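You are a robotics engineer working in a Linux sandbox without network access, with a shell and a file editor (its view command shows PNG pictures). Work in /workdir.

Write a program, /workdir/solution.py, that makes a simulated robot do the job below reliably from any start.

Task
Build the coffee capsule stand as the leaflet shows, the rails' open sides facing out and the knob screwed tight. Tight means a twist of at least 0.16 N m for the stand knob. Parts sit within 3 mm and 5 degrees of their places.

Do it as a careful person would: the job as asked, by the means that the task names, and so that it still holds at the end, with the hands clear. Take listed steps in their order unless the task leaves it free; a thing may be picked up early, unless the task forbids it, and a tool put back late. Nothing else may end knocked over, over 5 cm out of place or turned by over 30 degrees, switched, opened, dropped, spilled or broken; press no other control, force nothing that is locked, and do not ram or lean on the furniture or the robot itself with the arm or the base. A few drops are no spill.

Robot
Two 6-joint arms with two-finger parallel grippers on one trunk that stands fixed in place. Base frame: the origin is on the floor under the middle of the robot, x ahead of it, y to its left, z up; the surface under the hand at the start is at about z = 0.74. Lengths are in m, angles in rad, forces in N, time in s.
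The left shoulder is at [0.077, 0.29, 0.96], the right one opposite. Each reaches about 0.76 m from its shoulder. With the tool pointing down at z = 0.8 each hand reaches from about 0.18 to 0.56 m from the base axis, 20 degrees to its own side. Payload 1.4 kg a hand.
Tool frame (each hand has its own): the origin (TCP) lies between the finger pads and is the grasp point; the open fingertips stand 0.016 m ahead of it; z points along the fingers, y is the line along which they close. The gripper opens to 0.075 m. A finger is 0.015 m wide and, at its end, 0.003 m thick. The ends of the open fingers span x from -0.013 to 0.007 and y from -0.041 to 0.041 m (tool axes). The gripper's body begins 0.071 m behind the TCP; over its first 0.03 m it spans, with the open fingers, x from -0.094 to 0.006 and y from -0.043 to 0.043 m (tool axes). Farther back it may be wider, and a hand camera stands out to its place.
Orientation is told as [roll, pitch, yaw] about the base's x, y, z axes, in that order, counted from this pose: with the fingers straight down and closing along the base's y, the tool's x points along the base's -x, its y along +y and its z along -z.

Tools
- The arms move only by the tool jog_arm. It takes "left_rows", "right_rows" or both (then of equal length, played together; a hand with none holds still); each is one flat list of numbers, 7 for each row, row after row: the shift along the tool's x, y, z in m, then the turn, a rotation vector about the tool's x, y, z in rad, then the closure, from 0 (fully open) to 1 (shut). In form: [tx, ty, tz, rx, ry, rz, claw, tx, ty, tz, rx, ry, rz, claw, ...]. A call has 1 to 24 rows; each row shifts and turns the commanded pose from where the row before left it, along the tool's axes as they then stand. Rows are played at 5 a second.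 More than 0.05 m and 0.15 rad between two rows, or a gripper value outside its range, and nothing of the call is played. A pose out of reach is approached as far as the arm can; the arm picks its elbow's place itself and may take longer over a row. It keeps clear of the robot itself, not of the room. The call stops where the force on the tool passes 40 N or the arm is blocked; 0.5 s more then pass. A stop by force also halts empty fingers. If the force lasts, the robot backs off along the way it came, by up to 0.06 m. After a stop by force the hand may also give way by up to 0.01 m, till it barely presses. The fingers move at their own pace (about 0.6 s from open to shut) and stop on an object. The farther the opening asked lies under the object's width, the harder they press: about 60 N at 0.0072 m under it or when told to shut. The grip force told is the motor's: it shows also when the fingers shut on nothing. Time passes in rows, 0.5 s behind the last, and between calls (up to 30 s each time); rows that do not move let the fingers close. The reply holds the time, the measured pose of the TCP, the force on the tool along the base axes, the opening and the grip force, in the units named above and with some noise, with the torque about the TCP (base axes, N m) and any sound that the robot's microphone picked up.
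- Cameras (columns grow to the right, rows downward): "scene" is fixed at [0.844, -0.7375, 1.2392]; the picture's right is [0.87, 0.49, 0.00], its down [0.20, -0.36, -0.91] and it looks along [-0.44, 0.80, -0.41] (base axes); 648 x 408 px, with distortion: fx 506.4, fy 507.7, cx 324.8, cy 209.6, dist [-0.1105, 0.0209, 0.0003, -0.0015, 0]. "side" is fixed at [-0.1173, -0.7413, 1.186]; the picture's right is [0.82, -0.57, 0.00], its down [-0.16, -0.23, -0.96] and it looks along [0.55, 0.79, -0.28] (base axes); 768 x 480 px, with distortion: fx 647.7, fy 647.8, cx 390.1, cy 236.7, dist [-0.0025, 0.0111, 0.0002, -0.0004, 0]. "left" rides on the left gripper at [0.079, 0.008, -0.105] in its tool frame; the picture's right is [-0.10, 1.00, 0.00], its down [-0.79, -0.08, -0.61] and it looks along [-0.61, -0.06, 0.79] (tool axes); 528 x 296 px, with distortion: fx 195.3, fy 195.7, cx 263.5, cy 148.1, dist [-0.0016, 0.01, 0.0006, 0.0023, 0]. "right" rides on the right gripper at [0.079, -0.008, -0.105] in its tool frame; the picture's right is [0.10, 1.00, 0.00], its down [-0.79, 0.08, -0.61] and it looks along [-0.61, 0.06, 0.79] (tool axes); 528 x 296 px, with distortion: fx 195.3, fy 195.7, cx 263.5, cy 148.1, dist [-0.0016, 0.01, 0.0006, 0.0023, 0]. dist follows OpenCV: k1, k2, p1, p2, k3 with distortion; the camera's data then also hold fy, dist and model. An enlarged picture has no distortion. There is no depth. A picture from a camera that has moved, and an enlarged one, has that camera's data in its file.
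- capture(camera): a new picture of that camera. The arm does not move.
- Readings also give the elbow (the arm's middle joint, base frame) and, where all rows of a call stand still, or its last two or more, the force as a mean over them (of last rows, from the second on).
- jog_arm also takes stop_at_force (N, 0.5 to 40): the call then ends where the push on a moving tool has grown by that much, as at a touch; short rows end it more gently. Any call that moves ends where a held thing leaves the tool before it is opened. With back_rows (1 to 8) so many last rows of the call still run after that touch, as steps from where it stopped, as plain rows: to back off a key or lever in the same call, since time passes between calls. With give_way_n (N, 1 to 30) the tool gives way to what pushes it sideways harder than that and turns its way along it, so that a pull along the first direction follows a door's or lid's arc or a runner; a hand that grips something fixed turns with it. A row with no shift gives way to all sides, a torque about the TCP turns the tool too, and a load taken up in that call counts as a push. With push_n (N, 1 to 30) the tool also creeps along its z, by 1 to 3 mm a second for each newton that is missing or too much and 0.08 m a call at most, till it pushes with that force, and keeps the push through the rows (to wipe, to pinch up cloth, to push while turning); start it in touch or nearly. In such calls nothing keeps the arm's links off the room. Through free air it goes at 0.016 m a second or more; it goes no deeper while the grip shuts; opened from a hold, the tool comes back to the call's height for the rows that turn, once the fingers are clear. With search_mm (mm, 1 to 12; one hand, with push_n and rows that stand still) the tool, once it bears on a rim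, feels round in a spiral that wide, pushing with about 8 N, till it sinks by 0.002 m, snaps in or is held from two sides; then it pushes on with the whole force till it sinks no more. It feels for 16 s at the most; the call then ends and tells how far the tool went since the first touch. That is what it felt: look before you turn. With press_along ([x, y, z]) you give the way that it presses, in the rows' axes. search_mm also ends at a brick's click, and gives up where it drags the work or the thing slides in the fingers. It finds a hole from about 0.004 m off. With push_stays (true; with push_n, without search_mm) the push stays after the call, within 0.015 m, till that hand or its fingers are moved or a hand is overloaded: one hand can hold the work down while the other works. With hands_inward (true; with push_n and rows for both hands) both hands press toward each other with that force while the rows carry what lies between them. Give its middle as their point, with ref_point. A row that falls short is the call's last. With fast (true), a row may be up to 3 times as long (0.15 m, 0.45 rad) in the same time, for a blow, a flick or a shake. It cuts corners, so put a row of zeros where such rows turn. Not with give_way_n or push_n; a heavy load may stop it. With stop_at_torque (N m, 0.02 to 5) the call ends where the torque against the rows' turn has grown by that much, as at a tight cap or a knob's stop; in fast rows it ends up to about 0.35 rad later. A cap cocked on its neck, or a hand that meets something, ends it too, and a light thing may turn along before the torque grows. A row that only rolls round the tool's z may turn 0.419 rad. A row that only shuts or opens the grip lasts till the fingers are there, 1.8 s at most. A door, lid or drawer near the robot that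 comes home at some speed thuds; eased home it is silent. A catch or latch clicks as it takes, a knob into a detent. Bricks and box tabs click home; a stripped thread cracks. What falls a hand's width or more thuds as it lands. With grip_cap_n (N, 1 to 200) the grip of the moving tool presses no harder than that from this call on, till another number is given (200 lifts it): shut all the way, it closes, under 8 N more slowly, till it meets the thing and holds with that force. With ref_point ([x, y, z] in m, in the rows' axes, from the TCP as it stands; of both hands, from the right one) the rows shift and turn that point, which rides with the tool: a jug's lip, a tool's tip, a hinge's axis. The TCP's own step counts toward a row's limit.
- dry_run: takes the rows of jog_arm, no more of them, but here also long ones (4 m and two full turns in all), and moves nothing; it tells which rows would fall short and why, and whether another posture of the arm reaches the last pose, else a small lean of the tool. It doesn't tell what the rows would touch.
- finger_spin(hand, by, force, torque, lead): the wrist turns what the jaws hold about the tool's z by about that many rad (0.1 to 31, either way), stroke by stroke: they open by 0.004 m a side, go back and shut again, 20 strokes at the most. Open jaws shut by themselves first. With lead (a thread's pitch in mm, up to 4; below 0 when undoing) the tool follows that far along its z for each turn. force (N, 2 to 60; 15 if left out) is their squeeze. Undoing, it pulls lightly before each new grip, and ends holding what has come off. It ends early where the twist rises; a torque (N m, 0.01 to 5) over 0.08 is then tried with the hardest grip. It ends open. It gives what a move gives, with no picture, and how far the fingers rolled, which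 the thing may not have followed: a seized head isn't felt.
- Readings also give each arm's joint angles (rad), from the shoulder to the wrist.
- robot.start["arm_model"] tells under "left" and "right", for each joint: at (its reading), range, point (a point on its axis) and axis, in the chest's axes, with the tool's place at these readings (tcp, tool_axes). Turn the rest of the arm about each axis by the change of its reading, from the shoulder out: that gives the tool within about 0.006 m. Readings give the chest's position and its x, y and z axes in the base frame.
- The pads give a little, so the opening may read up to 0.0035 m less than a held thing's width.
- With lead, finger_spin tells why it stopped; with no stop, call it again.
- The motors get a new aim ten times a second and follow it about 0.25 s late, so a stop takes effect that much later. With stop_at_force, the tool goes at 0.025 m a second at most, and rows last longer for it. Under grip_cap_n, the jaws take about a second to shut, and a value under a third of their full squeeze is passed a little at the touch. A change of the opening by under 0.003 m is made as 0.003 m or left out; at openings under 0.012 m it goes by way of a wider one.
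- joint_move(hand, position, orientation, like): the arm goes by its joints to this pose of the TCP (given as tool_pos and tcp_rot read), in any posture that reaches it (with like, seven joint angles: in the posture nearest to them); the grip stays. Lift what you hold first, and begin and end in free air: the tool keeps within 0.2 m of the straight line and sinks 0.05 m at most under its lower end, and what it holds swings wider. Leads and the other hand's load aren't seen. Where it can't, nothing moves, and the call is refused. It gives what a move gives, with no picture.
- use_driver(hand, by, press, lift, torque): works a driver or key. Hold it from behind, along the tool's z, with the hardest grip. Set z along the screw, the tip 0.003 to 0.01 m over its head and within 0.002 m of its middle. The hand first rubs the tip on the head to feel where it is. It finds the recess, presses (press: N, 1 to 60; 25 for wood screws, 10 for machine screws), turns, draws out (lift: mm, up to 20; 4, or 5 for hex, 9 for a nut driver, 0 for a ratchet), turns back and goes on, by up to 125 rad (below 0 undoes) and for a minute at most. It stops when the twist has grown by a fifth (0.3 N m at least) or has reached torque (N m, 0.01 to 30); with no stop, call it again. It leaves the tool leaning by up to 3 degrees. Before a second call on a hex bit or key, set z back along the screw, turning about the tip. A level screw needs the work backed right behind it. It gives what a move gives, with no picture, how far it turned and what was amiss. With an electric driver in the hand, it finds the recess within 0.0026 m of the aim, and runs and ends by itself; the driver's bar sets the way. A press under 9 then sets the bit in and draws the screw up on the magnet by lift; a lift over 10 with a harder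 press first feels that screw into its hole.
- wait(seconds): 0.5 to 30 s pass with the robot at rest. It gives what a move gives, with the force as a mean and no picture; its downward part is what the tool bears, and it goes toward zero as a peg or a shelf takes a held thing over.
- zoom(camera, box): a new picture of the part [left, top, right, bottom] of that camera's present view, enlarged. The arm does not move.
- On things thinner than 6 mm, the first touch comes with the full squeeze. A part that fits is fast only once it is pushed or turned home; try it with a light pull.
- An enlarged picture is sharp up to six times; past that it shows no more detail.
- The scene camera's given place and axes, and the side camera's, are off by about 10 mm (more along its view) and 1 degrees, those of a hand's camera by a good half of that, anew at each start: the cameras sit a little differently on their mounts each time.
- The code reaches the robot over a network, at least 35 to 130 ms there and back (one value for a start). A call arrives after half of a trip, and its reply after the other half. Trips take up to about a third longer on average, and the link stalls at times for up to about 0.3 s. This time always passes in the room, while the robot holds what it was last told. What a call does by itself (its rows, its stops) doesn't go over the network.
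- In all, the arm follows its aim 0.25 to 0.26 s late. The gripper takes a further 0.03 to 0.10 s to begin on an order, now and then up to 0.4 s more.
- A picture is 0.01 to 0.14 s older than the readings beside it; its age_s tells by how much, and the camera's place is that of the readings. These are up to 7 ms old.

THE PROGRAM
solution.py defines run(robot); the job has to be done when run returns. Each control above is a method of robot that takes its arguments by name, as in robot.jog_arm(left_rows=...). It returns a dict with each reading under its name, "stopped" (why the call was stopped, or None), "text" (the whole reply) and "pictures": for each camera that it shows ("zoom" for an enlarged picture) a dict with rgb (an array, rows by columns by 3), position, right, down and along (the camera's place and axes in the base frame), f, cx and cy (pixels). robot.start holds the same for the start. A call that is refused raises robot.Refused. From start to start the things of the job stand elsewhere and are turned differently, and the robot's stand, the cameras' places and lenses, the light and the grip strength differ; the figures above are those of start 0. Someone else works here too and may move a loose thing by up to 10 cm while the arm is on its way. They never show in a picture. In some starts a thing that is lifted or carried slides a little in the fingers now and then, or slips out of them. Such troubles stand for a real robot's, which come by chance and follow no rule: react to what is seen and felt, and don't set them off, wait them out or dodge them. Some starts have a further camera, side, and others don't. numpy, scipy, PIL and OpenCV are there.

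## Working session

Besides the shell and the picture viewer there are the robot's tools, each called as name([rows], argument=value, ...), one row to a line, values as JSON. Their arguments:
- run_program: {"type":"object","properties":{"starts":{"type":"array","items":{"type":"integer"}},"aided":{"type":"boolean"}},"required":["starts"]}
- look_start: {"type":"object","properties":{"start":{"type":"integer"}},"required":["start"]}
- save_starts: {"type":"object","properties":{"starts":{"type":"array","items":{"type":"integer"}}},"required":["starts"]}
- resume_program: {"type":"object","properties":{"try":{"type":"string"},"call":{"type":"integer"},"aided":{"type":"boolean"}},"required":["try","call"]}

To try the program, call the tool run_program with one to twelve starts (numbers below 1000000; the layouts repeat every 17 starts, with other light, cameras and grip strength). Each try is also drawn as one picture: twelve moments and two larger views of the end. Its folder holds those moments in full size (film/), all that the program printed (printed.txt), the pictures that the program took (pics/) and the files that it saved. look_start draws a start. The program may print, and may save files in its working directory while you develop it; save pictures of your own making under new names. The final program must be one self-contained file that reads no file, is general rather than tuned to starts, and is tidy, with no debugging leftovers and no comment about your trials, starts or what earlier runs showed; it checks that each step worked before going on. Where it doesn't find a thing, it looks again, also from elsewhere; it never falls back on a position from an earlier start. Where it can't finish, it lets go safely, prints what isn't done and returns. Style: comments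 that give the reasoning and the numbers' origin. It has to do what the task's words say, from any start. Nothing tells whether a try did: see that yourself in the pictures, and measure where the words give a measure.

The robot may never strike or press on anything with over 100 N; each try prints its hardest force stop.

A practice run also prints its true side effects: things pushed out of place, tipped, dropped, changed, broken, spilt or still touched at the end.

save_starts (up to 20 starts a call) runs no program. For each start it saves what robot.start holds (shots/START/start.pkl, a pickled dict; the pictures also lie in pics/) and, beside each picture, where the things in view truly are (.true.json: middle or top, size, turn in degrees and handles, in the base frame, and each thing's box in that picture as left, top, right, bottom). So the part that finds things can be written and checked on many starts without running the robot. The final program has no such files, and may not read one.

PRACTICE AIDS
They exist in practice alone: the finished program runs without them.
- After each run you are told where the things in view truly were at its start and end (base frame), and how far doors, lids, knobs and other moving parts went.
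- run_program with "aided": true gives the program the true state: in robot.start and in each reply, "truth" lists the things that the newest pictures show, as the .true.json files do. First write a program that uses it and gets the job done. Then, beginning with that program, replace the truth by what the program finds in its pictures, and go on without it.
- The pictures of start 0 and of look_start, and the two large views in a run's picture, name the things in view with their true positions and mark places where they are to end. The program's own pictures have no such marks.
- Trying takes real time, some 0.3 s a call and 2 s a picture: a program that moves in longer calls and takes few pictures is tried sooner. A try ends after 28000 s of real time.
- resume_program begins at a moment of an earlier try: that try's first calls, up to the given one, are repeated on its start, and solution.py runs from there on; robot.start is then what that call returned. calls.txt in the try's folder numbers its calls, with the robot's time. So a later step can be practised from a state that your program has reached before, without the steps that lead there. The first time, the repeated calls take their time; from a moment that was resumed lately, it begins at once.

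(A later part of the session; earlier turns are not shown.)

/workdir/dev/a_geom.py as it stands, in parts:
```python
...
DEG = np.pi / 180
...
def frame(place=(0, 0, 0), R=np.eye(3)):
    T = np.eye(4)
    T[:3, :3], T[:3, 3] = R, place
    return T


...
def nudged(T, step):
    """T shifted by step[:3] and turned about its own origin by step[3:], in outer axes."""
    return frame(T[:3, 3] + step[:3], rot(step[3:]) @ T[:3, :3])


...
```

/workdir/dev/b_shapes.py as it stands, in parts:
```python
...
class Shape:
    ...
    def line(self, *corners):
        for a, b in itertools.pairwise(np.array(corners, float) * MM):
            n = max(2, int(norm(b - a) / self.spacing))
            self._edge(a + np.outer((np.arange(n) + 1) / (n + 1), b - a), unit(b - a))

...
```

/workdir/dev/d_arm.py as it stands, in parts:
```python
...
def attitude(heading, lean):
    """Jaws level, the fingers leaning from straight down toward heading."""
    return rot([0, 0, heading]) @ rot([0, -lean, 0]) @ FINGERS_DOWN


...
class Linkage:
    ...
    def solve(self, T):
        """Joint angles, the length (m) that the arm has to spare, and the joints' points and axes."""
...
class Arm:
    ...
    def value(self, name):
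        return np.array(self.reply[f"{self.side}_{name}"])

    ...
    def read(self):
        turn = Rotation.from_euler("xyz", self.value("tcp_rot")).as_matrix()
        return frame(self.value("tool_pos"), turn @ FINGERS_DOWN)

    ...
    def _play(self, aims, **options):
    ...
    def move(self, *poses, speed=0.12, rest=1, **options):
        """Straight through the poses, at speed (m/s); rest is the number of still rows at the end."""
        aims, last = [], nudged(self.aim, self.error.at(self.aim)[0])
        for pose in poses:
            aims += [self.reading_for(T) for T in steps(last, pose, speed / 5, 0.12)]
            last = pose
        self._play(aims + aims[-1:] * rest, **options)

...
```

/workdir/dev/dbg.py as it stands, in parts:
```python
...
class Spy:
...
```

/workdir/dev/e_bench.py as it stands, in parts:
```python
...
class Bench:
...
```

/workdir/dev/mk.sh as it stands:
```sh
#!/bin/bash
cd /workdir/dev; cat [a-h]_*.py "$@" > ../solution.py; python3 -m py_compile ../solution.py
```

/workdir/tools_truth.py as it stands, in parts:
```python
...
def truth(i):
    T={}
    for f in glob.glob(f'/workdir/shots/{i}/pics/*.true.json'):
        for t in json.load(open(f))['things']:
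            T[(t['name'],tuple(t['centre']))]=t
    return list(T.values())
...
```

```bash
cd /workdir && cat dev/e_bench.py dev/dbg.py dev/x1.py
```

```text
# ---------------------------------------------------------------------------
# The bench: where everything is, and ways between it all
# ---------------------------------------------------------------------------

TABLE_Z = 0.74                  # from the task
BOARD_Z = TABLE_Z + 12 * MM
ROD_TOP = 186.3 * MM            # over the board, as are the next three
RING_SEAT, BLACK_SEAT, CREAM_SEAT = 16 * MM, 25 * MM, 150.8 * MM
PLATE = 10.8 * MM               # a disc's thickness
RAIL_HALF = 57.5 * MM           # from a rail's middle to its shoulders
TAB = 10.1 * MM                 # the length of a rail's tab
SLOT_RADIUS = 40 * MM


def spread(across, height, tilt, yaw):
    """Standard deviations of a pose, from mm and degrees."""
    return np.array([across * MM, across * MM, height * MM, tilt * DEG, tilt * DEG, yaw * DEG])


def room_shape():
    """From the rod: the board, the table, both walls and the space that the leaflet may take."""
    s = Shape()
    s.block(oblong(-190, 130, -350, 350), -50, 0)
    s.block(oblong(-240, 600, -700, 700), -80, -12)
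    s.block(oblong(-600, 600, 580, 900), -80, 900)
    s.block(oblong(-600, 600, -900, -560), -80, 900)
    s.solid([(x, y, z) for x, z in ((185, -12), (350, 260), (600, 260), (600, -12)) for y in (-400, 400)])
    return s


def trunk_shape():
    """In the base frame: the beam that carries the arms."""
    s = Shape()
    s.block(oblong(-200, 180, -430, 430), 700, 885)
    return s


class Bench:
    def __init__(self, robot):
        self.left, self.right = self.arms = Arm(robot, "left"), Arm(robot, "right")
        self.board = Body("board", mat_shape())     # its origin is under the rod
        self.foot = Body("foot", foot_shape(), frame(), self.board)
        self.holders = [Body("holder", holder_shape(), frame([x, y, 0]), self.board)
                        for x in (-0.08, 0.02) for y in (-0.17, -0.27)]
        self.rails = [Body("rail", rail_shape(), raised(h.local, 12 * MM + RAIL_HALF), self.board)
                      for h in self.holders]
        self.ring, self.knob = Body("bearing", ring_shape()), Body("knob", knob_shape())
        self.black, self.cream = Body("black disc", disc_shape()), Body("cream disc", disc_shape())
        self.parts = [self.ring, self.black, *self.rails, self.cream, self.knob]
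        self.room = [Body("room", room_shape(), frame(), self.board), Body("trunk", trunk_shape(), frame())]
        self.landmarks = [self.board, self.foot, *self.holders]

    def other(self, arm):
        return self.right if arm is self.left else self.left

    def things(self):
        return [self.foot, *self.holders] + [p for p in self.parts if p.local is not None]

    def scene(self, arm):
        """All that can hide something from this arm's camera."""
        return [arm.hand, self.other(arm).hand, self.other(arm).wrist] + self.things()

    # -- looking --

    def find_mount(self, arm):
        """The camera sits some millimetres off its told place; its own fingers show by how much."""
        fingers = Body("fingers", hand_shape(round(arm.opening)), frame(), arm.hand)
        told = arm.camera.local
        box = [(x, y, z) for x, z in ((0.015, 0.02), (-0.02, -0.025)) for y in (-0.052, 0.052)]
        view = arm.picture(apply(arm.pose, box))
        traces = fit([view], [fingers], [], {arm.camera: (told, spread(5, 5, 0.1, 0.1))},
                     (40, 30, 20, 15, 10, 8, 5, 3, 2, 2))
        return share_met(traces)

    def look(self, arm, closer=(), parts=None, reaches=(8, 6, 4, 3, 2, 2)):
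        """Sights the hand against the board, and the parts ({body: spread}) along with it.

        closer lists sets of points to take enlarged pictures of.
        """
        parts = parts or {}
        step, doubt = arm.error.at(arm.read)
        free = {arm.hand: (nudged(arm.read, step), doubt)}
        views = [arm.picture()]
        fit(views, self.landmarks, self.scene(arm), free, (5, 3, 2, 2))
        views += [arm.picture(points) for points in closer]
        if parts:
            loose = {b: (b.local, s) for b, s in parts.items()}
            fit(views[1:] or views, list(parts), self.scene(arm), loose, reaches)
            free.update(loose)
        traces = fit(views, self.landmarks + list(parts), self.scene(arm), free, (4, 3, 2, 2))
        arm.error.learn(arm.read, arm.pose)
        return traces

    # -- moving about --

    def clearance(self, arm, T, ignore=(), gap=None):
        """The least distance from the hand at T, and from what it holds, to anything else."""
        hand = arm.hand.shape if gap is None else hand_shape(gap)
        cloud = [hand.cloud, arm.wrist.shape.cloud]
        if arm.load is not None and arm.load not in ignore:
            cloud.append(apply(arm.load.local, arm.load.shape.cloud))
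        cloud, least = apply(T, np.vstack(cloud)), 0.05
        for body in self.room + self.things() + [self.other(arm).hand, self.other(arm).wrist]:
            if body is not arm.load and body not in ignore:
                pose = body.pose
                near = cloud[norm(cloud - pose[:3, 3]) < body.shape.radius + 0.05]
                if len(near):
                    least = min(least, body.shape.distance(apply(inv(pose), near)).min())
        return least

    def route(self, arm, goal):
        """Waypoints to goal that are in reach and keep 15 mm off things, less near both ends."""
        start = arm.pose
        ends = [(T[:3, 3], self.clearance(arm, T) - 1.5 * MM) for T in (start, goal)]
        least_slack = min(0.008, arm.slack(start) - 0.002, arm.slack(goal) - 0.002)

        def allowed(T):
            margin = min([0.015] + [room + 0.2 * max(0, norm(T[:3, 3] - p) - 0.04) for p, room in ends])
            return arm.slack(T) > least_slack and self.clearance(arm, T) > margin

        def backed_off(T, rise, back, lean):
            heading = heading_of(T)
            return nudged(T, np.r_[rise * UP - back * level(arm.toward(T[:3, 3])),
                                   -lean * level(heading + np.pi / 2)])

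        # The shortest way through a small set of poses over and behind both ends; a leg is
        # checked only when the search comes to use it.
        nodes = [start, goal]
        between = nudged(start, offset(start, goal) / 2)
        for T, rise, back, lean in itertools.product((start, between, goal), (0, 0.04, 0.09, 0.15, 0.22),
                                                     (-0.06, 0, 0.06, 0.14), (0, 0.3)):
            if rise or back:
                nodes.append(backed_off(T, rise, back, lean))
        places = np.array([T[:3, 3] for T in nodes])
        to_goal = norm(places - places[1])
        queue, done = [(0.0, 0.0, [0])], set()
        while queue:
            _, length, way = heapq.heappop(queue)
            i = way[-1]
            if i in done:
                continue
            if i > 1 and not allowed(nodes[i]):
                done.add(i)
            elif i == 0 or all(allowed(T) for T in steps(nodes[way[-2]], nodes[i], 0.012, 0.08)):
                if i == 1:
                    return [nodes[k] for k in way[1:]]
                done.add(i)
                for k in set(range(len(nodes))) - done:
                    longer = length + norm(places[k] - places[i]) + 0.02
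                    heapq.heappush(queue, (longer + to_goal[k], longer, way + [k]))
        raise Trouble(f"no clear way for the {arm.side} arm")

    def travel(self, arm, goal):
        arm.move(*self.route(arm, goal))

    def park(self, arm):
        """Out of the other arm's way, and off the wall on its own side."""
        y = np.clip(self.board.place[1] + arm.sign * 0.4, -0.42, 0.42)
        self.travel(arm, frame([0.33, y, 1.0], attitude(0, 15 * DEG)))


# ======================= development aids (not part of the final program) =======================
import os, time, pickle
np.set_printoptions(precision=2,suppress=True,linewidth=200)
SC=np.r_[[MM]*3,[DEG]*3]
class Spy:
    def __init__(s,r): s.r=r; s.start=r.start; s.Refused=r.Refused; s.n=0; s.truth=r.start.get('truth'); s.t0=time.time()
    def __getattr__(s,name):
        def call(**k):
            s.n+=1; r=getattr(s.r,name)(**k)
            if r.get('truth'): s.truth=r['truth']
            if name!='zoom':
                x=[l for l in r['text'].split('\n') if not l.startswith(('left_','right_','chest','time_s','taken')) and 'joints allow' not in l]
                if x: print(f'   [{s.n}] ',' | '.join(x)[:400])
            return r
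        return call
def tru(word):
    return [(t['centre'],t.get('yaw'),t.get('tilt')) for t in SPY.truth or [] if word in t['name']]
def draw(view,traces):
    im=(255*(view.rgb/255.)**.8).astype(np.uint8)
    for t in traces:
        if t.view is view:
            for p,h in zip(t.pixels,t.hits()):
                x,y=np.round(p).astype(int)
                if 0<=x<im.shape[1] and 0<=y<im.shape[0]: im[y,x]=(0,255,255) if h else (255,0,255)
    return im
def snap(traces,tag=''):
    V=list(dict.fromkeys(t.view for t in traces)); os.makedirs('d',exist_ok=True)
    if V:
        im=np.hstack([draw(v,traces) for v in V]); cv2.putText(im,f'{SPY.n} {tag}',(4,290),0,.5,(255,255,0),1); cv2.imwrite(f'd/{SPY.n:04d}{tag}.png',im[...,::-1])
def outside(cam,X,size,tag):
    p=SPY.start['pictures'].get(cam)
    if p is None: return
    c=apply(inv(campose0(p)),X); K=np.array([[p['f'],0,p['cx']],[0,p['fy'],p['cy']],[0,0,1]])
    (u,v)=cv2.projectPoints(c[None],np.zeros(3),np.zeros(3),K,np.array(p['dist'],float))[0].ravel(); r=size/2*p['f']/c[2]; h,w=p['rgb'].shape[:2]
    try: im=SPY.zoom(camera=cam,box=[max(0,u-r),max(0,v-r),min(w,u+r),min(h,v+r)])['pictures']['zoom']['rgb'].copy()
    except SPY.Refused: return
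    os.makedirs('d',exist_ok=True); cv2.putText(im,f'{SPY.n} {tag}',(4,20),0,.6,(255,255,0),1); cv2.imwrite(f'd/o{SPY.n:04d}{tag}.png',im[...,::-1])
campose0=camera_pose
_look=Bench.look
def look(s,arm,*a,**k):
    T=arm.pose; t=time.process_time(); tr=_look(s,arm,*a,**k); snap(tr)
    names=list(dict.fromkeys(x.body for x in tr if x.body.name!='holder'))
    print(f'  [{SPY.n}] look',arm.side[0],offset(T,arm.pose)/SC,' '.join(f'{b.name[:5]}:{share_met(tr,b):.2f}' for b in names),'%.1fs'%(time.process_time()-t))
    return tr
Bench.look=look
def st(arm,tag=''):
    print(f'  [{SPY.n}]',tag,'lag',offset(arm.read,arm.aim)/SC,'F',arm.value('ft_force'),'M',arm.value('torque'),'gap',round(arm.opening,1),arm.value('finger_force'))
def run(robot):
    global SPY
    SPY=robot=Spy(robot); B=Bench(robot); L=B.left; R=B.right
    B.board.local=frame([*tru('foot')[0][0][:2],BOARD_Z])
    for b,w in((B.ring,'bearing'),(B.knob,'knob'),(B.black,'black'),(B.cream,'cream')):
        c,y,_=tru(w)[0]; b.local=upright([*c[:2],BOARD_Z],y*DEG)
    rod=B.board.place; tip=rod+ROD_TOP*UP
    B.park(R)
    print('mount',B.find_mount(L))
    for x,y,h,l in[(.33,.12,-20,5),(.38,.1,-35,25)]:
        B.travel(L,frame([x,y,1.0],attitude(h*DEG,l*DEG))); v=L.picture()
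        fit([v],B.landmarks+B.rails,B.scene(L),{L.hand:(L.pose,L.error.at(L.read)[1])},(16,12,8,6,4,3)); B.look(L)
    lean=30*DEG; PAD=np.array([0,0,.011])
    for part,gz,w,seat in((B.ring,.009,'bearing',RING_SEAT),(B.black,.021,'black',BLACK_SEAT)):
        Rg=attitude(L.toward(part.place)*.5+L.toward(rod)*.5-(.6 if part is B.black else 0),lean)
        G=lambda: frame(part.place+gz*UP-Rg@PAD,Rg)
        L.grip(55); B.travel(L,raised(G(),.04))
        pts=lambda: apply(part.pose,part.shape.cloud)
        B.look(L,[pts()],{part:spread(3,.2,.2,3)})
        L.move(raised(G(),.008),speed=.05); L.settle(raised(G(),.008)); B.look(L,[pts()],{part:spread(2,.2,.2,2)})
        print(L.settle(G(),height=.7*MM)); st(L,'at grasp'); outside('scene',part.place+.02*UP,.1,'grasp')
        L.grip(0,25); st(L,'gripped'); part.put(part.pose,L.hand); L.load=part; H0=part.local
        L.move(raised(G(),.04),speed=.05); B.look(L,[pts()],{part:spread(2,2,3,3)}); print('in hand',offset(H0,part.local)/SC,part.place/MM,tilt_of(part.pose)/DEG,tru(w))
        def over(z):
            P=part.pose; yaw=bearing_of(P[:3,0])+wrap(L.toward(rod)-heading_of(L.pose))
            return upright(rod+z*UP,yaw)@inv(part.local)
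        B.travel(L,over(ROD_TOP+.015))
        for k in range(2):
            B.look(L,[np.vstack([pts(),tip-.02*UP]),[tip,rod]],{part:spread(1,1,2,2)}); print('in hand',offset(H0,part.local)/SC,part.place/MM,tilt_of(part.pose)/DEG,tru(w))
            print(L.settle(over(ROD_TOP+.004)),L.slack(L.pose))
        outside('scene',tip,.1,'over')
        for z in[-4,-10,-16,-25,-40,-55,-65,-75,-82,-88,-94,-100]:
            m=offset(L.pose,over(ROD_TOP+z*MM)); m[2]=max(m[2],-.016); L.shift(m*[.6,.6,1,.6,.6,.6]); st(L,f'z {z} {(part.place-tip)/MM} {tru(w)}')
            if offset(L.read,L.aim)[2]<-.012: break
        outside('scene',tip-.03*UP,.2,'low'); B.look(L,[pts()],{part:spread(1,1,2,2)})
        L.shift([0,0,.012]); L.grip(50); L.load=None; part.put(upright(rod+seat*UP,bearing_of(part.pose[:3,0]))); st(L,'released'); print(tru(w))
        L.move(frame(-.07*level(heading_of(L.pose))+.005*UP)@L.pose); print(tru(w))
    outside('scene',rod+.04*UP,.15,'end')
    Rg=attitude(L.toward(rod),5*DEG); B.travel(L,frame(rod+.15*UP-.13*level(L.toward(rod)),Rg)); B.look(L,[apply(part.pose,part.shape.cloud)],{part:spread(1,2,1,10)},(20,14,8,6,4,3)); print((part.place-rod)/MM,bearing_of(part.pose[:3,0])/DEG,tru('black'))
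```

```bash
cd /workdir && cat runs/007_start12/printed.txt | cut -c1-220 | head -90; ls runs/007_start12/d; cat mont.py; cat tools_truth.py
```

```text
mount 1.0
  [5] look l [-0.56  0.01 -0.42 -0.01 -0.12  0.02] board:1.00 foot:0.90 0.1s
  [8] look l [ 0.03 -0.05  0.2   0.02  0.05  0.06] board:1.00 foot:0.87 0.1s
  [12] look l [-0.04  0.79  0.51  0.09 -0.14 -0.21] board:1.00 foot:0.90 beari:0.96 0.2s
  [20] look l [ 0.8   0.65  0.12 -0.02 -0.07  0.16] board:1.00 foot:0.95 beari:0.99 0.2s
True
  [24] at grasp lag [-1.24  0.17 -0.94 -0.07  0.09  0.03] F [ 1.  -0.7 -0.1] M [0.05 0.04 0.03] gap 54.9 0.2
  [26] gripped lag [-0.74  0.77 -0.74  0.09  0.06  0.06] F [ 0.5 -0.7  0.2] M [0.04 0.01 0.02] gap 31.0 21.7
  [29] look l [-0.25 -0.52  0.2   0.05 -0.   -0.04] board:1.00 foot:0.92 beari:1.00 0.2s
in hand [ 0.23 -0.91 -0.3   0.01  0.18 -0.01] [377.27 147.76 788.18] 1.2283157380975935 [([0.377, 0.148, 0.793], 109.0, 1)]
  [33] look l [ 0.16  0.74 -1.76  0.34 -0.07 -0.08] board:1.00 foot:0.96 beari:0.99 0.3s
in hand [ 0.13 -0.94 -0.2   0.03  0.08 -0.02] [461.1    3.91 951.29] 0.07192064054236111 [([0.461, 0.004, 0.956], 104.0, 0)]
True 0.06256833593843403
  [39] look l [ 0.99  1.45 -0.77 -0.06  0.18 -0.  ] board:1.00 foot:0.95 beari:0.99 0.3s
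in hand [ 0.15 -0.92 -0.24  0.01  0.06 -0.01] [460.69   1.69 940.5 ] 0.24312610765192988 [([0.461, 0.002, 0.945], 104.0, 0)]
False 0.06259463882079047
  [49] z -4 [ 0.09 -1.1  -0.02] [([0.46, -0.001, 0.943], 104.0, 0)] lag [ 1.37 -0.28  3.58 -0.6  -0.63  0.16] F [ 1.2  0.1 -0.3] M [0.   0.   0.01] gap 30.7 21.2
  [50] z -10 [ -0.07  -0.18 -10.15] [([0.459, -0.001, 0.933], 104.0, 0)] lag [ 1.41 -0.61  3.8  -0.62 -0.62  0.02] F [ 2.7 -2.3  1.1] M [-0.04  0.03 -0.01] gap 30.7 21.2
  [51] z -16 [  0.1   -0.   -14.92] [([0.459, 0.0, 0.928], 104.0, 0)] lag [ 1.27 -0.69  2.75 -0.65 -0.61 -0.06] F [-0.4  0.  -0.4] M [ 0.06  0.04 -0.07] gap 30.7 22.0
  [52] z -25 [  0.08   0.41 -23.95] [([0.459, 0.0, 0.919], 104.0, 0)] lag [ 1.22 -1.18  1.77 -0.6  -0.5  -0.15] F [ 2.1 -0.8  0. ] M [ 0.04  0.1  -0.01] gap 30.7 21.4
  [53] z -40 [  0.19  -0.3  -37.13] [([0.46, -0.001, 0.906], 104.0, 1)] lag [ 1.1  -0.93 -0.93 -0.15 -0.24 -0.2 ] F [-1.7  1.6  0.2] M [ 0.02  0.05 -0.01] gap 30.7 22.0
  [54] z -55 [  0.14  -0.17 -51.46] [([0.46, 0.0, 0.892], 104.0, 1)] lag [ 1.05 -0.94 -2.53 -0.   -0.09 -0.32] F [-0.1  0.6  0.9] M [0.02 0.04 0.01] gap 30.7 21.0
  [55] z -65 [  0.38  -0.3  -65.09] [([0.46, -0.001, 0.878], 103.0, 1)] lag [ 0.72 -0.8  -2.34  0.13  0.06 -0.05] F [-0.2 -0.1  0.4] M [ 0.04  0.   -0.01] gap 30.7 21.8
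  [56] z -75 [ -0.43  -0.31 -75.3 ] [([0.459, 0.0, 0.868], 103.0, 0)] lag [ 1.13 -0.48 -2.01 -0.19 -0.33  0.13] F [0.3 0.3 0.8] M [-0.01  0.02 -0.01] gap 30.7 21.0
  [57] z -82 [ -0.28   0.04 -82.64] [([0.459, 0.0, 0.86], 103.0, 0)] lag [ 1.23 -0.67 -1.34 -0.18 -0.32  0.16] F [-0.5  0.3 -0.2] M [ 0.01  0.01 -0.03] gap 30.7 21.4
  [58] z -88 [  0.56  -0.59 -86.62] [([0.46, -0.001, 0.856], 103.0, 0)] lag [ 0.58 -0.09 -2.71 -0.12 -0.24  0.25] F [-0.2  0.   1.6] M [0.03 0.02 0.01] gap 30.7 21.0
  [59] z -94 [ -0.15  -0.39 -93.28] [([0.46, 0.0, 0.85], 103.0, 0)] lag [ 0.95  0.05 -3.39 -0.09 -0.21  0.16] F [-2.2  0.7  0.7] M [ 0.04  0.03 -0.01] gap 30.7 21.3
  [60] z -100 [  0.08  -0.71 -93.57] [([0.46, 0.0, 0.85], 103.0, 0)] lag [ 0.85  0.58 -9.81  0.   -0.08  0.2 ] F [-1.4  0.5  3.9] M [-0.29 -0.21 -0.06] gap 30.7 21.7
  [63] look l [-0.63  0.66  0.67  0.07  0.02 -0.01] board:1.00 foot:0.97 beari:0.99 0.2s
  [65] released lag [ 0.85 -0.22  1.29 -0.07 -0.18  0.14] F [-0.1  0.7  0. ] M [-0.04 -0.01  0.  ] gap 49.9 0.1
[([0.46, 0.0, 0.772], 103.0, 0)]
[([0.46, 0.0, 0.772], 103.0, 0)]
  [70] look l [ 1.58 -2.63  0.99 -0.39 -0.43 -0.03] board:1.00 foot:1.00 black:0.95 0.2s
  [76] look l [ 0.45  0.2  -0.14 -0.08  0.    0.09] board:1.00 foot:1.00 black:0.97 0.2s
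True
  [79] at grasp lag [-1.   -0.53 -2.21 -0.19  0.34  0.13] F [-1.   0.   0.8] M [-0.03 -0.02 -0.01] gap 54.9 0.1
  [81] gripped lag [-0.3  -0.53 -0.81 -0.14  0.11  0.24] F [1.6 0.7 0.2] M [-0.09  0.21  0.03] gap 29.1 22.0
  [84] look l [ 0.07  0.36 -0.38 -0.06  0.02  0.04] board:1.00 black:1.00 0.2s
in hand [ 0.08 -0.29  0.13  0.12  0.05  0.11] [334.58 336.98 788.84] 1.1056244872315713 [([0.335, 0.337, 0.801], -27.0, 1)]
  [88] look l [0.67 0.38 0.1  0.07 0.13 0.08] board:0.99 foot:0.93 black:0.98 0.3s
in hand [ 0.04 -0.29  0.29  0.28 -0.07  0.15] [458.     2.86 948.8 ] 0.6931266143559679 [([0.458, 0.003, 0.961], -15.0, 1)]
False 0.05595478392483483
  [99] look l [-0.09  0.13 -0.31  0.07  0.11  0.08] board:0.98 foot:0.93 black:0.98 0.3s
in hand [ 0.06 -0.29  0.27  0.29 -0.06  0.17] [459.72   0.51 941.84] 0.33639200990999685 [([0.459, 0.001, 0.954], -15.0, 0)]
True 0.05582994794054036
  [101] z -4 [-0.37  0.6  -3.98] [([0.459, 0.001, 0.946], -15.0, 0)] lag [ 1.57 -2.39  7.57 -1.08 -1.47 -0.25] F [ 2.  -1.7 -0.5] M [0.04 0.05 0.01] gap 29.1 22.0
  [102] z -10 [  0.12   0.25 -10.53] [([0.46, 0.0, 0.94], -16.0, 1)] lag [ 1.35 -2.44  8.12 -1.   -1.19 -0.17] F [ 2.1 -2.7 -0.4] M [0.04 0.01 0.02] gap 29.1 21.8
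  [103] z -16 [ -0.51   0.39 -16.59] [([0.459, 0.0, 0.934], -16.0, 0)] lag [ 1.85 -2.69  8.77 -1.09 -1.14 -0.03] F [ 3.1 -2.  -0.3] M [0.04 0.04 0.02] gap 29.1 22.4
  [104] z -25 [  0.36   0.83 -22.93] [([0.459, 0.0, 0.928], -16.0, 0)] lag [ 1.2  -3.5   6.77 -0.79 -1.16 -0.12] F [-7.6  6.4 -5.2] M [ 0.03 -0.18 -0.02] gap 29.1 22.4
  [105] z -40 [ -0.63  -0.15 -35.41] [([0.46, 0.0, 0.915], -16.0, 1)] lag [ 1.99 -3.08  3.37 -0.62 -0.86 -0.05] F [ 2.3 -0.9 -0.2] M [ 0.03  0.05 -0.01] gap 29.1 22.1
  [106] z -55 [ -1.03  -0.77 -51.7 ] [([0.459, 0.0, 0.899], -16.0, 0)] lag [ 2.68 -2.29  3.77 -0.66 -0.79  0.06] F [-1.8  1.1 -0.7] M [ 0.    0.03 -0.02] gap 29.1 21.8
  [107] z -65 [ -0.32  -0.13 -64.18] [([0.46, 0.0, 0.886], -16.0, 0)] lag [ 2.55 -2.46  3.09 -0.61 -0.66  0.04] F [ 1.7 -1.2  0.4] M [ 0.06  0.07 -0.04] gap 29.1 22.0
  [108] z -75 [  0.05   0.27 -73.82] [([0.46, 0.0, 0.876], -16.0, 0)] lag [ 2.32 -2.72  2.   -0.65 -0.66 -0.04] F [0.5 0.  0.9] M [0.04 0.07 0.05] gap 29.1 22.4
  [109] z -82 [ -0.3   -0.13 -80.86] [([0.46, 0.0, 0.869], -16.0, 0)] lag [ 2.62 -2.48  0.93 -0.65 -0.61  0.1 ] F [ 0.7  0.1 -0.4] M [-0.02  0.01 -0.02] gap 29.1 22.1
  [110] z -88 [  0.17  -0.08 -88.5 ] [([0.46, 0.0, 0.862], -16.0, 0)] lag [ 2.32 -2.42  1.5  -0.64 -0.55  0.  ] F [-0.1  0.   0.3] M [0.06 0.03 0.  ] gap 29.1 21.4
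  [111] z -94 [ -0.22   0.65 -93.46] [([0.459, 0.0, 0.857], -16.0, 0)] lag [ 2.56 -3.07  1.01 -0.69 -0.58  0.04] F [-0.3  0.4  0.2] M [ 0.03  0.03 -0.01] gap 29.1 22.1
  [112] z -100 [  0.51  -0.06 -99.61] [([0.46, -0.001, 0.851], -16.0, 0)] lag [ 1.99 -2.75  0.66 -0.65 -0.48  0.05] F [-1.  -0.4  0.5] M [0.07 0.05 0.01] gap 29.1 21.9
  [115] look l [-0.42 -0.3  -0.35  0.11 -0.   -0.04] board:1.00 foot:1.00 black:0.99 0.2s
  [117] released lag [ 1.29 -1.45  6.06 -0.71 -0.57  0.16] F [-0.4  0.4  0.2] M [0.   0.01 0.  ] gap 50.2 0.0
[([0.46, 0.0, 0.789], -15.0, 0)]
[([0.46, 0.0, 0.789], -15.0, 0)]
  [122] look l [ 0.47 -0.7   0.64 -0.12 -0.23 -0.05] board:1.00 foot:0.89 black:0.95 0.2s
[ 0.32 -0.29 25.11] -15.437688946530548 [([0.46, 0.0, 0.789], -15.0, 0)]
0005.png
0008.png
0012.png
0020.png
0029.png
0033.png
0039.png
0063.png
0070.png
0076.png
0084.png
0088.png
0099.png
0115.png
0122.png
o0025grasp.png
o0048over.png
o0061low.png
o0080grasp.png
o0100over.png
o0113low.png
o0119end.png
import sys
from PIL import Image
def mont(files,out,n=3,scale=1.0):
    ims=[Image.open(f).convert('RGB') for f in files]
    ims=[i.resize((int(i.width*scale),int(i.height*scale)),Image.LANCZOS) for i in ims]
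    w=max(i.width for i in ims);h=max(i.height for i in ims)
    M=Image.new('RGB',(w*min(n,len(ims)),h*((len(ims)+n-1)//n)))
    for j,i in enumerate(ims): M.paste(i,((j%n)*w,(j//n)*h))
    M.save(out)
if __name__=='__main__':
    mont(sys.argv[4:],sys.argv[1],int(sys.argv[2]),float(sys.argv[3]))
import json,glob,pickle
def truth(i):
    T={}
    for f in glob.glob(f'/workdir/shots/{i}/pics/*.true.json'):
        for t in json.load(open(f))['things']:
            T[(t['name'],tuple(t['centre']))]=t
    return list(T.values())
if __name__=='__main__':
  for i in range(17):
    d=pickle.load(open(f'shots/{i}/start.pkl','rb'))
    print('==',i,d['left_tool_pos'],d['right_tool_pos'],d['chest position'],d['chest axes'][0],[ (k,list(map(float,v['position'].round(2)))) for k,v in d['pictures'].items() if k in('scene','side')])
    s='';o=[]
    for t in sorted(truth(i),key=lambda t:t['name']):
        if any(w in t['name'] for w in ['stand','rail','bearing','work board']): s+=f"{t['name'].replace('capsule ','').replace('stand ','')} {t['centre']} {t.get('yaw')} {t.get('size') if i<3 or 'board' in t['name'] else ''}; ".replace(', ',',').replace('0.','.')
        else: o.append(t['name'])
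    print(s); print('   other:',sorted(set(o))[:6])
```

View /workdir/start0/pics/000_scene.png

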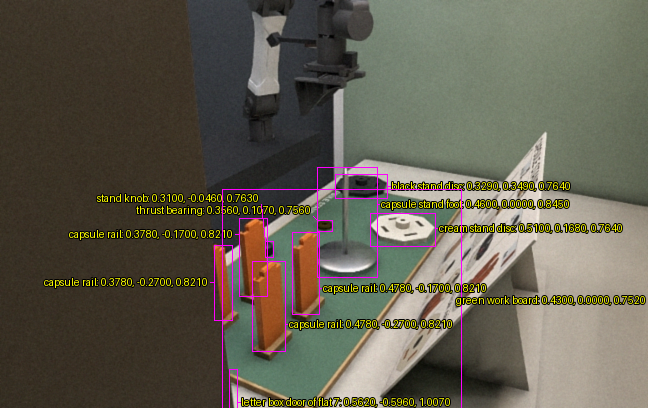

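```bash
cd /workdir && python3 mont.py v/a.png 4 0.5 runs/007_start12/d/o*.png && python3 - <<'E'
from tools_truth import truth
import pickle
for i in range(17):
    d=pickle.load(open(f'shots/{i}/start.pkl','rb'))
    s=''
    for w in ['foot','bearing','black','cream','knob']:
        for t in truth(i):
            if w in t['name'] and ('stand' in t['name'] or 'bearing' in t['name']): s+=f"{w[:4]}({t['centre'][0]:.2f},{t['centre'][1]:.2f}) "; break
    print(i,s.replace('0.','.'),d['chest position'])
E
```

```text
0 foot(.46,.00) bear(.36,.11) blac(.33,.35) crea(.51,.17) knob(.31,-.05)  [0.0, -0.0001, 0.96]
1 foot(.41,-.05) bear(.35,.09) blac(.24,.01) crea(.52,.20) knob(.28,-.12)  [0.0001, 0.0001, 0.96]
2 foot(.51,.00) bear(.34,-.20) blac(.35,.08) crea(.52,.30) knob(.41,-.07)  [0.0, -0.0, 0.9599]
3 foot(.46,.00) bear(.29,.04) blac(.31,.24) crea(.58,.19) knob(.37,-.02)  [-0.0001, 0.0001, 0.9601]
4 foot(.46,-.10) bear(.32,.05) blac(.34,.20) crea(.51,.12) knob(.34,-.04)  [0.0002, 0.0001, 0.96]
5 foot(.46,.00) bear(.27,.11) blac(.35,.33) crea(.56,.19) knob(.35,.08)  [-0.0001, 0.0001, 0.9599]
6 foot(.46,-.10) bear(.57,-.18) blac(.32,.07) crea(.53,.14) knob(.35,-.11)  [-0.0, 0.0, 0.9599]
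7 foot(.46,.00) bear(.41,.13) blac(.31,.33) crea(.54,.29) knob(.34,-.03)  [-0.0001, 0.0, 0.9599]
8 foot(.51,-.05) bear(.33,-.04) blac(.43,.26) crea(.62,.12) knob(.37,.05)  [-0.0, -0.0, 0.96]
9 foot(.46,.00) bear(.27,.07) blac(.33,.32) crea(.52,.28) knob(.31,.01)  [-0.0001, 0.0001, 0.9601]
10 bear(.32,.20) blac(.27,.38) crea(.47,.35) knob(.30,.05)  [-0.0001, -0.0001, 0.96]
11 foot(.51,.10) bear(.34,.02) blac(.37,.36) crea(.58,.29) knob(.37,.12)  [0.0, 0.0001, 0.96]
12 foot(.46,.00) bear(.38,.15) blac(.34,.34) crea(.56,.23) knob(.32,-.05)  [-0.0001, 0.0001, 0.9601]
13 foot(.51,.10) bear(.34,.14) blac(.38,.32) crea(.57,.27) knob(.37,.07)  [0.0002, -0.0, 0.9601]
14 bear(.37,.09) blac(.31,.22) crea(.57,.21) knob(.34,.01)  [0.0001, -0.0002, 0.96]
15 foot(.46,.00) bear(.38,.15) blac(.35,.32) crea(.58,.16) knob(.36,.04)  [0.0, -0.0001, 0.9599]
16 foot(.51,-.05) bear(.48,-.17) blac(.35,.20) crea(.35,.03) knob(.40,-.13)  [0.0001, -0.0002, 0.9601]
```

View /workdir/v/a.png

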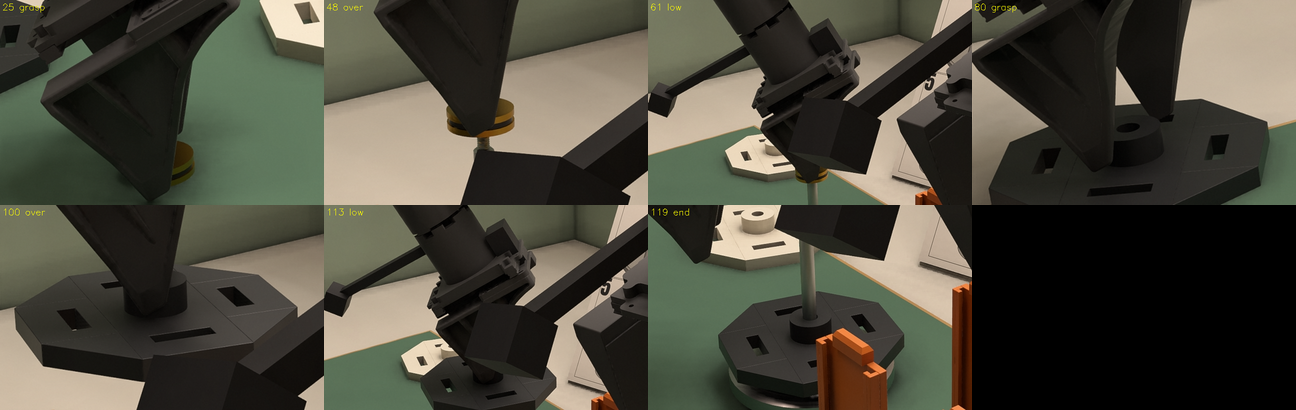

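```bash
cd /workdir/dev && cat > x2.py <<'E'
def run(robot):
    global SPY
    SPY=robot=Spy(robot); B=Bench(robot); log={}
    for A in B.arms:
        T=frame([.40,A.sign*.2,1.0],attitude(-A.sign*.4,30*DEG)); A.move(T)
        out=[]
        def Jq(T):
            q,_,p,a=A.linkage.solve(T); return q,np.vstack([np.cross(a,T[:3,3]-p).T,a.T])
        sg=np.array([1,1,1,-1,1,1.])
        for d in [.003]*14+[-.003]*22+[.003]*22+[-.03,-.03,.03,.03,-.06,.06]:
            q,J=Jq(A.aim); A._play([nudged(A.aim,J@(sg*d))])
            out.append((Jq(A.aim)[0],Jq(A.read)[0],A.value('joint angles')[[0,1,3,4,5,6]],np.r_[A.value('ft_force'),A.value('torque')],J.T@np.r_[A.value('ft_force'),A.value('torque')]))
        log[A.side]=np.array(out)
    pickle.dump(log,open('log.pkl','wb'))
E
./mk.sh dbg.py x2.py
```

```text
(no output)
```

run_program(starts=[12,3,7], aided=true)

```text
start 12: the program ran to its end; ended at 103 s after 130 calls; force stops 0; side effects: none; picture: runs/008_start12/film.png
truly, at the start (base frame, m): thrust bearing middle [0.381, 0.146, 0.756], turned 109.0 degrees; black stand disc middle [0.339, 0.338, 0.764], turned -28.0 degrees; capsule rail middle [0.478, -0.17, 0.821], turned -90.0 degrees; capsule rail middle [0.478, -0.27, 0.821], turned -90.0 degrees; capsule rail middle [0.378, -0.17, 0.821], turned -90.0 degrees; capsule rail middle [0.378, -0.27, 0.821], turned -90.0 degrees; cream stand disc middle [0.555, 0.231, 0.764], turned -18.0 degrees; stand knob middle [0.318, -0.05, 0.763], turned -132.0 degrees; capsule stand foot middle [0.46, 0.0, 0.845], turned -90.0 degrees; green work board middle [0.43, 0.0, 0.752], turned -90.0 degrees
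truly, at the end (base frame, m): thrust bearing middle [0.381, 0.146, 0.756], turned 109.0 degrees; black stand disc middle [0.339, 0.338, 0.764], turned -28.0 degrees; capsule rail middle [0.478, -0.17, 0.821], turned -90.0 degrees; capsule rail middle [0.478, -0.27, 0.821], turned -90.0 degrees; capsule rail middle [0.378, -0.17, 0.821], turned -90.0 degrees; capsule rail middle [0.378, -0.27, 0.821], turned -90.0 degrees; cream stand disc middle [0.555, 0.231, 0.764], turned -18.0 degrees; stand knob middle [0.318, -0.05, 0.763], turned -132.0 degrees; capsule stand foot middle [0.46, 0.0, 0.845], turned -90.0 degrees; green work board middle [0.43, 0.0, 0.752], turned -90.0 degrees; letter box door of flat 8 middle [0.292, -0.596, 1.007], turned to 0.0 degrees (shut 0.0, open 88.0); letter box lock of flat 7 middle [0.462, -0.61, 0.99], turned to 0.0 degrees (shut 0.0, open 90.0); capsule stand leaflet middle [0.8, -0.06, 0.873], turned -74.0 degrees; letter box door of flat 7 middle [0.562, -0.596, 1.007], turned to 0.0 degrees (shut 0.0, open 88.0); letter flap of flat 7 middle [0.562, -0.596, 1.04], turned to -0.0 degrees (shut 0.0, open 80.0)
truly, parts that move: letter box door of flat 8 turns from 0 (shut) to 88 (open) degrees: 0 at the start, 0 to 0 on the way, 0 at the end; letter box lock of flat 7 turns from 0 (shut) to 90 (open) degrees: 0 at the start, 0 to 0 on the way, 0 at the end; letter box door of flat 7 turns from 0 (shut) to 88 (open) degrees: 0 at the start, 0 to 0 on the way, 0 at the end; letter box door of flat 6 turns from 0 (shut) to 88 (open) degrees: 0 at the start, 0 to 0 on the way, 0 at the end; letter flap of flat 7 turns from 0 (shut) to 80 (open) degrees: -0 at the start, -0 to -0 on the way, -0 at the end; letter box door of flat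 5 turns from 0 (shut) to 88 (open) degrees: 0 at the start, 0 to 0 on the way, 0 at the end

start 3: the program ran to its end; ended at 109 s after 130 calls; force stops 0; side effects: none; picture: runs/008_start3/film.png
truly, at the start (base frame, m): thrust bearing middle [0.293, 0.039, 0.756], turned 18.0 degrees; black stand disc middle [0.312, 0.236, 0.764], turned -122.0 degrees; capsule rail middle [0.478, -0.17, 0.821], turned -90.0 degrees; capsule rail middle [0.478, -0.27, 0.821], turned -90.0 degrees; capsule rail middle [0.378, -0.17, 0.821], turned -90.0 degrees; capsule rail middle [0.378, -0.27, 0.821], turned -90.0 degrees; cream stand disc middle [0.579, 0.186, 0.764], turned -132.0 degrees; stand knob middle [0.368, -0.019, 0.763], turned 144.0 degrees; capsule stand foot middle [0.46, 0.0, 0.845], turned -90.0 degrees; green work board middle [0.43, 0.0, 0.752], turned -90.0 degrees
truly, at the end (base frame, m): thrust bearing middle [0.293, 0.039, 0.756], turned 18.0 degrees; black stand disc middle [0.312, 0.236, 0.764], turned -122.0 degrees; capsule rail middle [0.478, -0.17, 0.821], turned -90.0 degrees; capsule rail middle [0.478, -0.27, 0.821], turned -90.0 degrees; capsule rail middle [0.378, -0.17, 0.821], turned -90.0 degrees; capsule rail middle [0.378, -0.27, 0.821], turned -90.0 degrees; cream stand disc middle [0.579, 0.186, 0.764], turned -132.0 degrees; stand knob middle [0.368, -0.019, 0.763], turned 144.0 degrees; capsule stand foot middle [0.46, 0.0, 0.845], turned -90.0 degrees; green work board middle [0.43, 0.0, 0.752], turned -90.0 degrees; letter box door of flat 8 middle [0.292, -0.596, 1.007], turned to 0.0 degrees (shut 0.0, open 88.0); letter box lock of flat 7 middle [0.462, -0.61, 0.99], turned to 0.0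 degrees (shut 0.0, open 90.0); letter flap of flat 8 middle [0.292, -0.596, 1.04], turned to -0.0 degrees (shut 0.0, open 80.0); letter box door of flat 7 middle [0.562, -0.596, 1.007], turned to 0.0 degrees (shut 0.0, open 88.0); letter flap of flat 7 middle [0.562, -0.596, 1.04], turned to -0.0 degrees (shut 0.0, open 80.0); letter box lock of flat 5 middle [0.462, -0.61, 1.115], turned to 0.0 degrees (shut 0.0, open 90.0)
truly, parts that move: letter box door of flat 8 turns from 0 (shut) to 88 (open) degrees: 0 at the start, 0 to 0 on the way, 0 at the end; letter flap of flat 8 turns from 0 (shut) to 80 (open) degrees: -0 at the start, -0 to -0 on the way, -0 at the end; letter box lock of flat 7 turns from 0 (shut) to 90 (open) degrees: 0 at the start, 0 to 0 on the way, 0 at the end; letter box door of flat 7 turns from 0 (shut) to 88 (open) degrees: 0 at the start, 0 to 0 on the way, 0 at the end; letter box lock of flat 5 turns from 0 (shut) to 90 (open) degrees: 0 at the start, 0 to 0 on the way, 0 at the end; letter flap of flat 7 turns from 0 (shut) to 80 (open) degrees: -0 at the start, -0 to -0 on the way, -0 at the end; letter box door of flat 6 turns from 0 (shut) to 88 (open) degrees: 0 at the start, 0 to 0 on the way, 0 at the end

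start 7: the program ran to its end; ended at 104 s after 130 calls; force stops 0; side effects: none; picture: runs/008_start7/film.png
truly, at the start (base frame, m): thrust bearing middle [0.407, 0.13, 0.756], turned 89.0 degrees; black stand disc middle [0.309, 0.325, 0.764], turned -145.0 degrees; capsule rail middle [0.478, -0.17, 0.821], turned -90.0 degrees; capsule rail middle [0.478, -0.27, 0.821], turned -90.0 degrees; capsule rail middle [0.378, -0.17, 0.821], turned -90.0 degrees; capsule rail middle [0.378, -0.27, 0.821], turned -90.0 degrees; cream stand disc middle [0.536, 0.292, 0.764], turned -160.0 degrees; stand knob middle [0.34, -0.033, 0.763], turned 112.0 degrees; capsule stand foot middle [0.46, 0.0, 0.845], turned -90.0 degrees; green work board middle [0.43, 0.0, 0.752], turned -90.0 degrees
truly, at the end (base frame, m): thrust bearing middle [0.407, 0.13, 0.756], turned 89.0 degrees; black stand disc middle [0.309, 0.325, 0.764], turned -145.0 degrees; capsule rail middle [0.478, -0.17, 0.821], turned -90.0 degrees; capsule rail middle [0.478, -0.27, 0.821], turned -90.0 degrees; capsule rail middle [0.378, -0.17, 0.821], turned -90.0 degrees; capsule rail middle [0.378, -0.27, 0.821], turned -90.0 degrees; cream stand disc middle [0.536, 0.292, 0.764], turned -160.0 degrees; stand knob middle [0.34, -0.033, 0.763], turned 112.0 degrees; capsule stand foot middle [0.46, 0.0, 0.845], turned -90.0 degrees; green work board middle [0.43, 0.0, 0.752], turned -90.0 degrees; capsule stand leaflet middle [0.79, -0.114, 0.873], turned -78.0 degrees; letter box door of flat 7 middle [0.562, -0.596, 1.007], turned to 0.0 degrees (shut 0.0, open 88.0)
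truly, parts that move: letter box door of flat 7 turns from 0 (shut) to 88 (open) degrees: 0 at the start, 0 to 0 on the way, 0 at the end
ad pan, tilt: [0.204, 1.038]
   [70]  head pan, tilt: [0.204, 1.038]
   [71]  head pan, tilt: [0.204, 1.038]
   [72]  head pan, tilt: [0.204, 1.038]
   [73]  head pan, tilt: [0.204, 1.038]
   [74]  head pan, tilt: [0.204, 1.038]
   [75]  head pan, tilt: [0.204, 1.038]
   [76]  head pan, tilt: [0.204, 1.038]
   [77]  head pan, tilt: [0.204, 1.038]
   [78]  head pan, tilt: [0.204, 1.038]
   [79]  head pan, tilt: [0.204, 1.038]
   [80]  head pan, tilt: [0.204, 1.038]
   [81]  head pan, tilt: [0.204, 1.038]
   [82]  head pan, tilt: [0.204, 1.038]
   [83]  head pan, tilt: [0.204, 1.038]
   [84]  head pan, tilt: [0.204, 1.038]
   [85]  head pan, tilt: [0.204, 1.038]
   [86]  head pan, tilt: [0.204, 1.038]
   [87]  head pan, tilt: [0.204, 1.038]
   [88]  head pan, tilt: [0.204, 1.038]
   [89]  head pan, tilt: [0.204, 1.038]
   [90]  head pan, tilt: [0.204, 1.038]
   [91]  head pan, tilt: [0.204, 1.038]
   [92]  head pan, tilt: [0.204, 1.038]
   [93]  head pan, tilt: [0.204, 1.038]
   [94]  head pan, tilt: [0.204, 1.038]
   [95]  head pan, tilt: [0.204, 1.038]
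   [96]  head pan, tilt: [0.204, 1.038]
   [97]  head pan, tilt: [0.204, 1.038]
   [98]  head pan, tilt: [0.204, 1.038]
   [99]  head pan, tilt: [0.204, 1.038]
   [100]  head pan, tilt: [0.204, 1.038]
   [101]  head pan, tilt: [0.204, 1.038]
   [102]  head pan, tilt: [0.204, 1.038]
   [103]  head pan, tilt: [0.204, 1.038]
   [104]  head pan, tilt: [0.204, 1.038]
   [105]  head pan, tilt: [0.204, 1.038]
   [106]  head pan, tilt: [0.204, 1.038]
   [107]  head pan, tilt: [0.204, 1.038]
   [108]  head pan, tilt: [0.204, 1.038]
   [109]  head pan, tilt: [0.204, 1.038]
   [110]  head pan, tilt: [0.204, 1.038]
   [111]  head pan, tilt: [0.204, 1.038]
   [112]  head pan, tilt: [0.204, 1.038]
   [113]  head pan, tilt: [0.204, 1.038]
   [114]  head pan, tilt: [0.204, 1.038]
   [115]  head pan, tilt: [0.204, 1.038]
   [116]  head pan, tilt: [0.204, 1.038]
   [117]  head pan, tilt: [0.204, 1.038]
   [118]  head pan, tilt: [0.204, 1.038]
   [119]  head pan, tilt: [0.204, 1.038]
   [120]  head pan, tilt: [0.204, 1.038]
   [121]  head pan, tilt: [0.204, 1.038]
   [122]  head pan, tilt: [0.204, 1.038]
   [123]  head pan, tilt: [0.204, 1.038]
   [124]  head pan, tilt: [0.204, 1.038]
   [125]  head pan, tilt: [0.204, 1.038]
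   [126]  head pan, tilt: [0.204, 1.038]
   [127]  head pan, tilt: [0.204, 1.038]
   [128]  head pan, tilt: [0.204, 1.038]
   [129]  head pan, tilt: [0.204, 1.038]
   [130]  head pan, tilt: [0.204, 1.038]
```

```bash
cd /workdir && python3 - <<'E'
import re
s=open('dev/dbg.py').read()
s=s.replace("('left_','right_','chest','time_s','taken')","('left_','right_','chest','time_s','taken','head pan')")
s=s.replace("SC=np.r_","import builtins\ndef print(*a,**k):\n    with open('log.txt','a') as f: builtins.print(*a,**k,file=f)\nSC=np.r_",1)
open('dev/dbg.py','w').write(s)
import pickle,numpy as np,cv2
W,H=210,120
im=np.full((H*6,W*6,3),255,np.uint8)
r=0
for s in (12,3,7):
    L=pickle.load(open(f'runs/008_start{s}/log.pkl','rb'))
    for side in L:
        a=L[side]; lag=(a[:,0]-a[:,1])*1000
        print(s,side,'half',((lag[28:36].mean(0)-lag[50:58].mean(0))/2).round(1),'mid',((lag[28:36].mean(0)+lag[50:58].mean(0))/2).round(1),'sd',lag[50:58].std(0).round(1),'big half',((lag[62]-lag[63])/2).round(1),'tq half',((a[28:36,4].mean(0)-a[50:58,4].mean(0))/2).round(2))
        for j in range(6):
            o=np.array([j*W,r*H+H//2]); cv2.line(im,tuple(o),tuple(o+[W-10,0]),(200,200,200))
            for k in(-10,10): cv2.line(im,tuple(o+[0,3*k]),tuple(o+[W-10,3*k]),(230,230,230))
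            cv2.polylines(im,[np.int32(o+np.c_[np.arange(64)*3,-lag[:,j]*3])],0,(200,0,0))
            cv2.polylines(im,[np.int32(o+np.c_[np.arange(64)*3,a[:,4,j]*(20 if j<3 else 100)])],0,(0,0,200))
        r+=1
cv2.imwrite('v/a.png',im)
E
```

```text
12 left half [-4.5 -5.  -2.9  2.8  7.5 -3.9] mid [-0.  -1.2 -0.7 -1.5 -0.   1.6] sd [1.  3.  2.5 2.4 1.8 2.2] big half [-5.5 -8.  -2.6  4.7  7.3 -3.3] tq half [ 0.21  0.22  0.13 -0.04 -0.07  0.04]
12 right half [-1.5 -6.2 -1.7  1.6  3.2 -2.5] mid [-0.1 -1.6 -2.2  1.5  0.7 -0.4] sd [1.8 3.  3.1 2.7 1.6 2.4] big half [-0.4 -2.4 -8.7  8.6  3.9 -2.1] tq half [ 0.21  0.09 -0.17 -0.22 -0.08  0.05]
3 left half [-3.5 -5.5 -3.   2.5  7.2 -4.4] mid [ 1.2 -1.6  0.7 -1.7 -2.1  0.2] sd [1.4 1.9 2.3 1.3 1.8 1.9] big half [ 0.6 -3.5 -2.5  3.6  1.9 -3.5] tq half [ 0.2   0.31  0.32  0.05 -0.08  0.06]
3 right half [-2.5 -5.7 -1.6  1.9  4.9 -3.3] mid [-0.2 -1.4  1.6 -1.8  1.1  1.4] sd [2.3 1.8 2.1 2.5 3.3 2.2] big half [ 0.2 -2.9 -2.8  2.2 -0.1 -0.2] tq half [ 0.12  0.36  0.33  0.04 -0.04  0.04]
7 left half [-2.7 -5.2 -0.7  1.1  6.4 -3.1] mid [ 0.2 -2.   2.9 -1.5 -0.4  0.2] sd [2.2 1.7 2.1 2.1 2.7 2.3] big half [-0.6 -3.7 -2.4  3.3  0.7 -0.6] tq half [ 0.16  0.16  0.07 -0.07 -0.06  0.08]
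7 right half [-2.9 -5.9 -2.6  1.8  4.5 -4.2] mid [-0.4 -0.2 -0.2 -1.   1.1  0.2] sd [2.3 1.4 2.2 2.4 2.8 2.2] big half [-5.7 -8.4  1.6  0.4  4.8 -7.4] tq half [ 0.15  0.44  0.56  0.19 -0.05  0.05]
```

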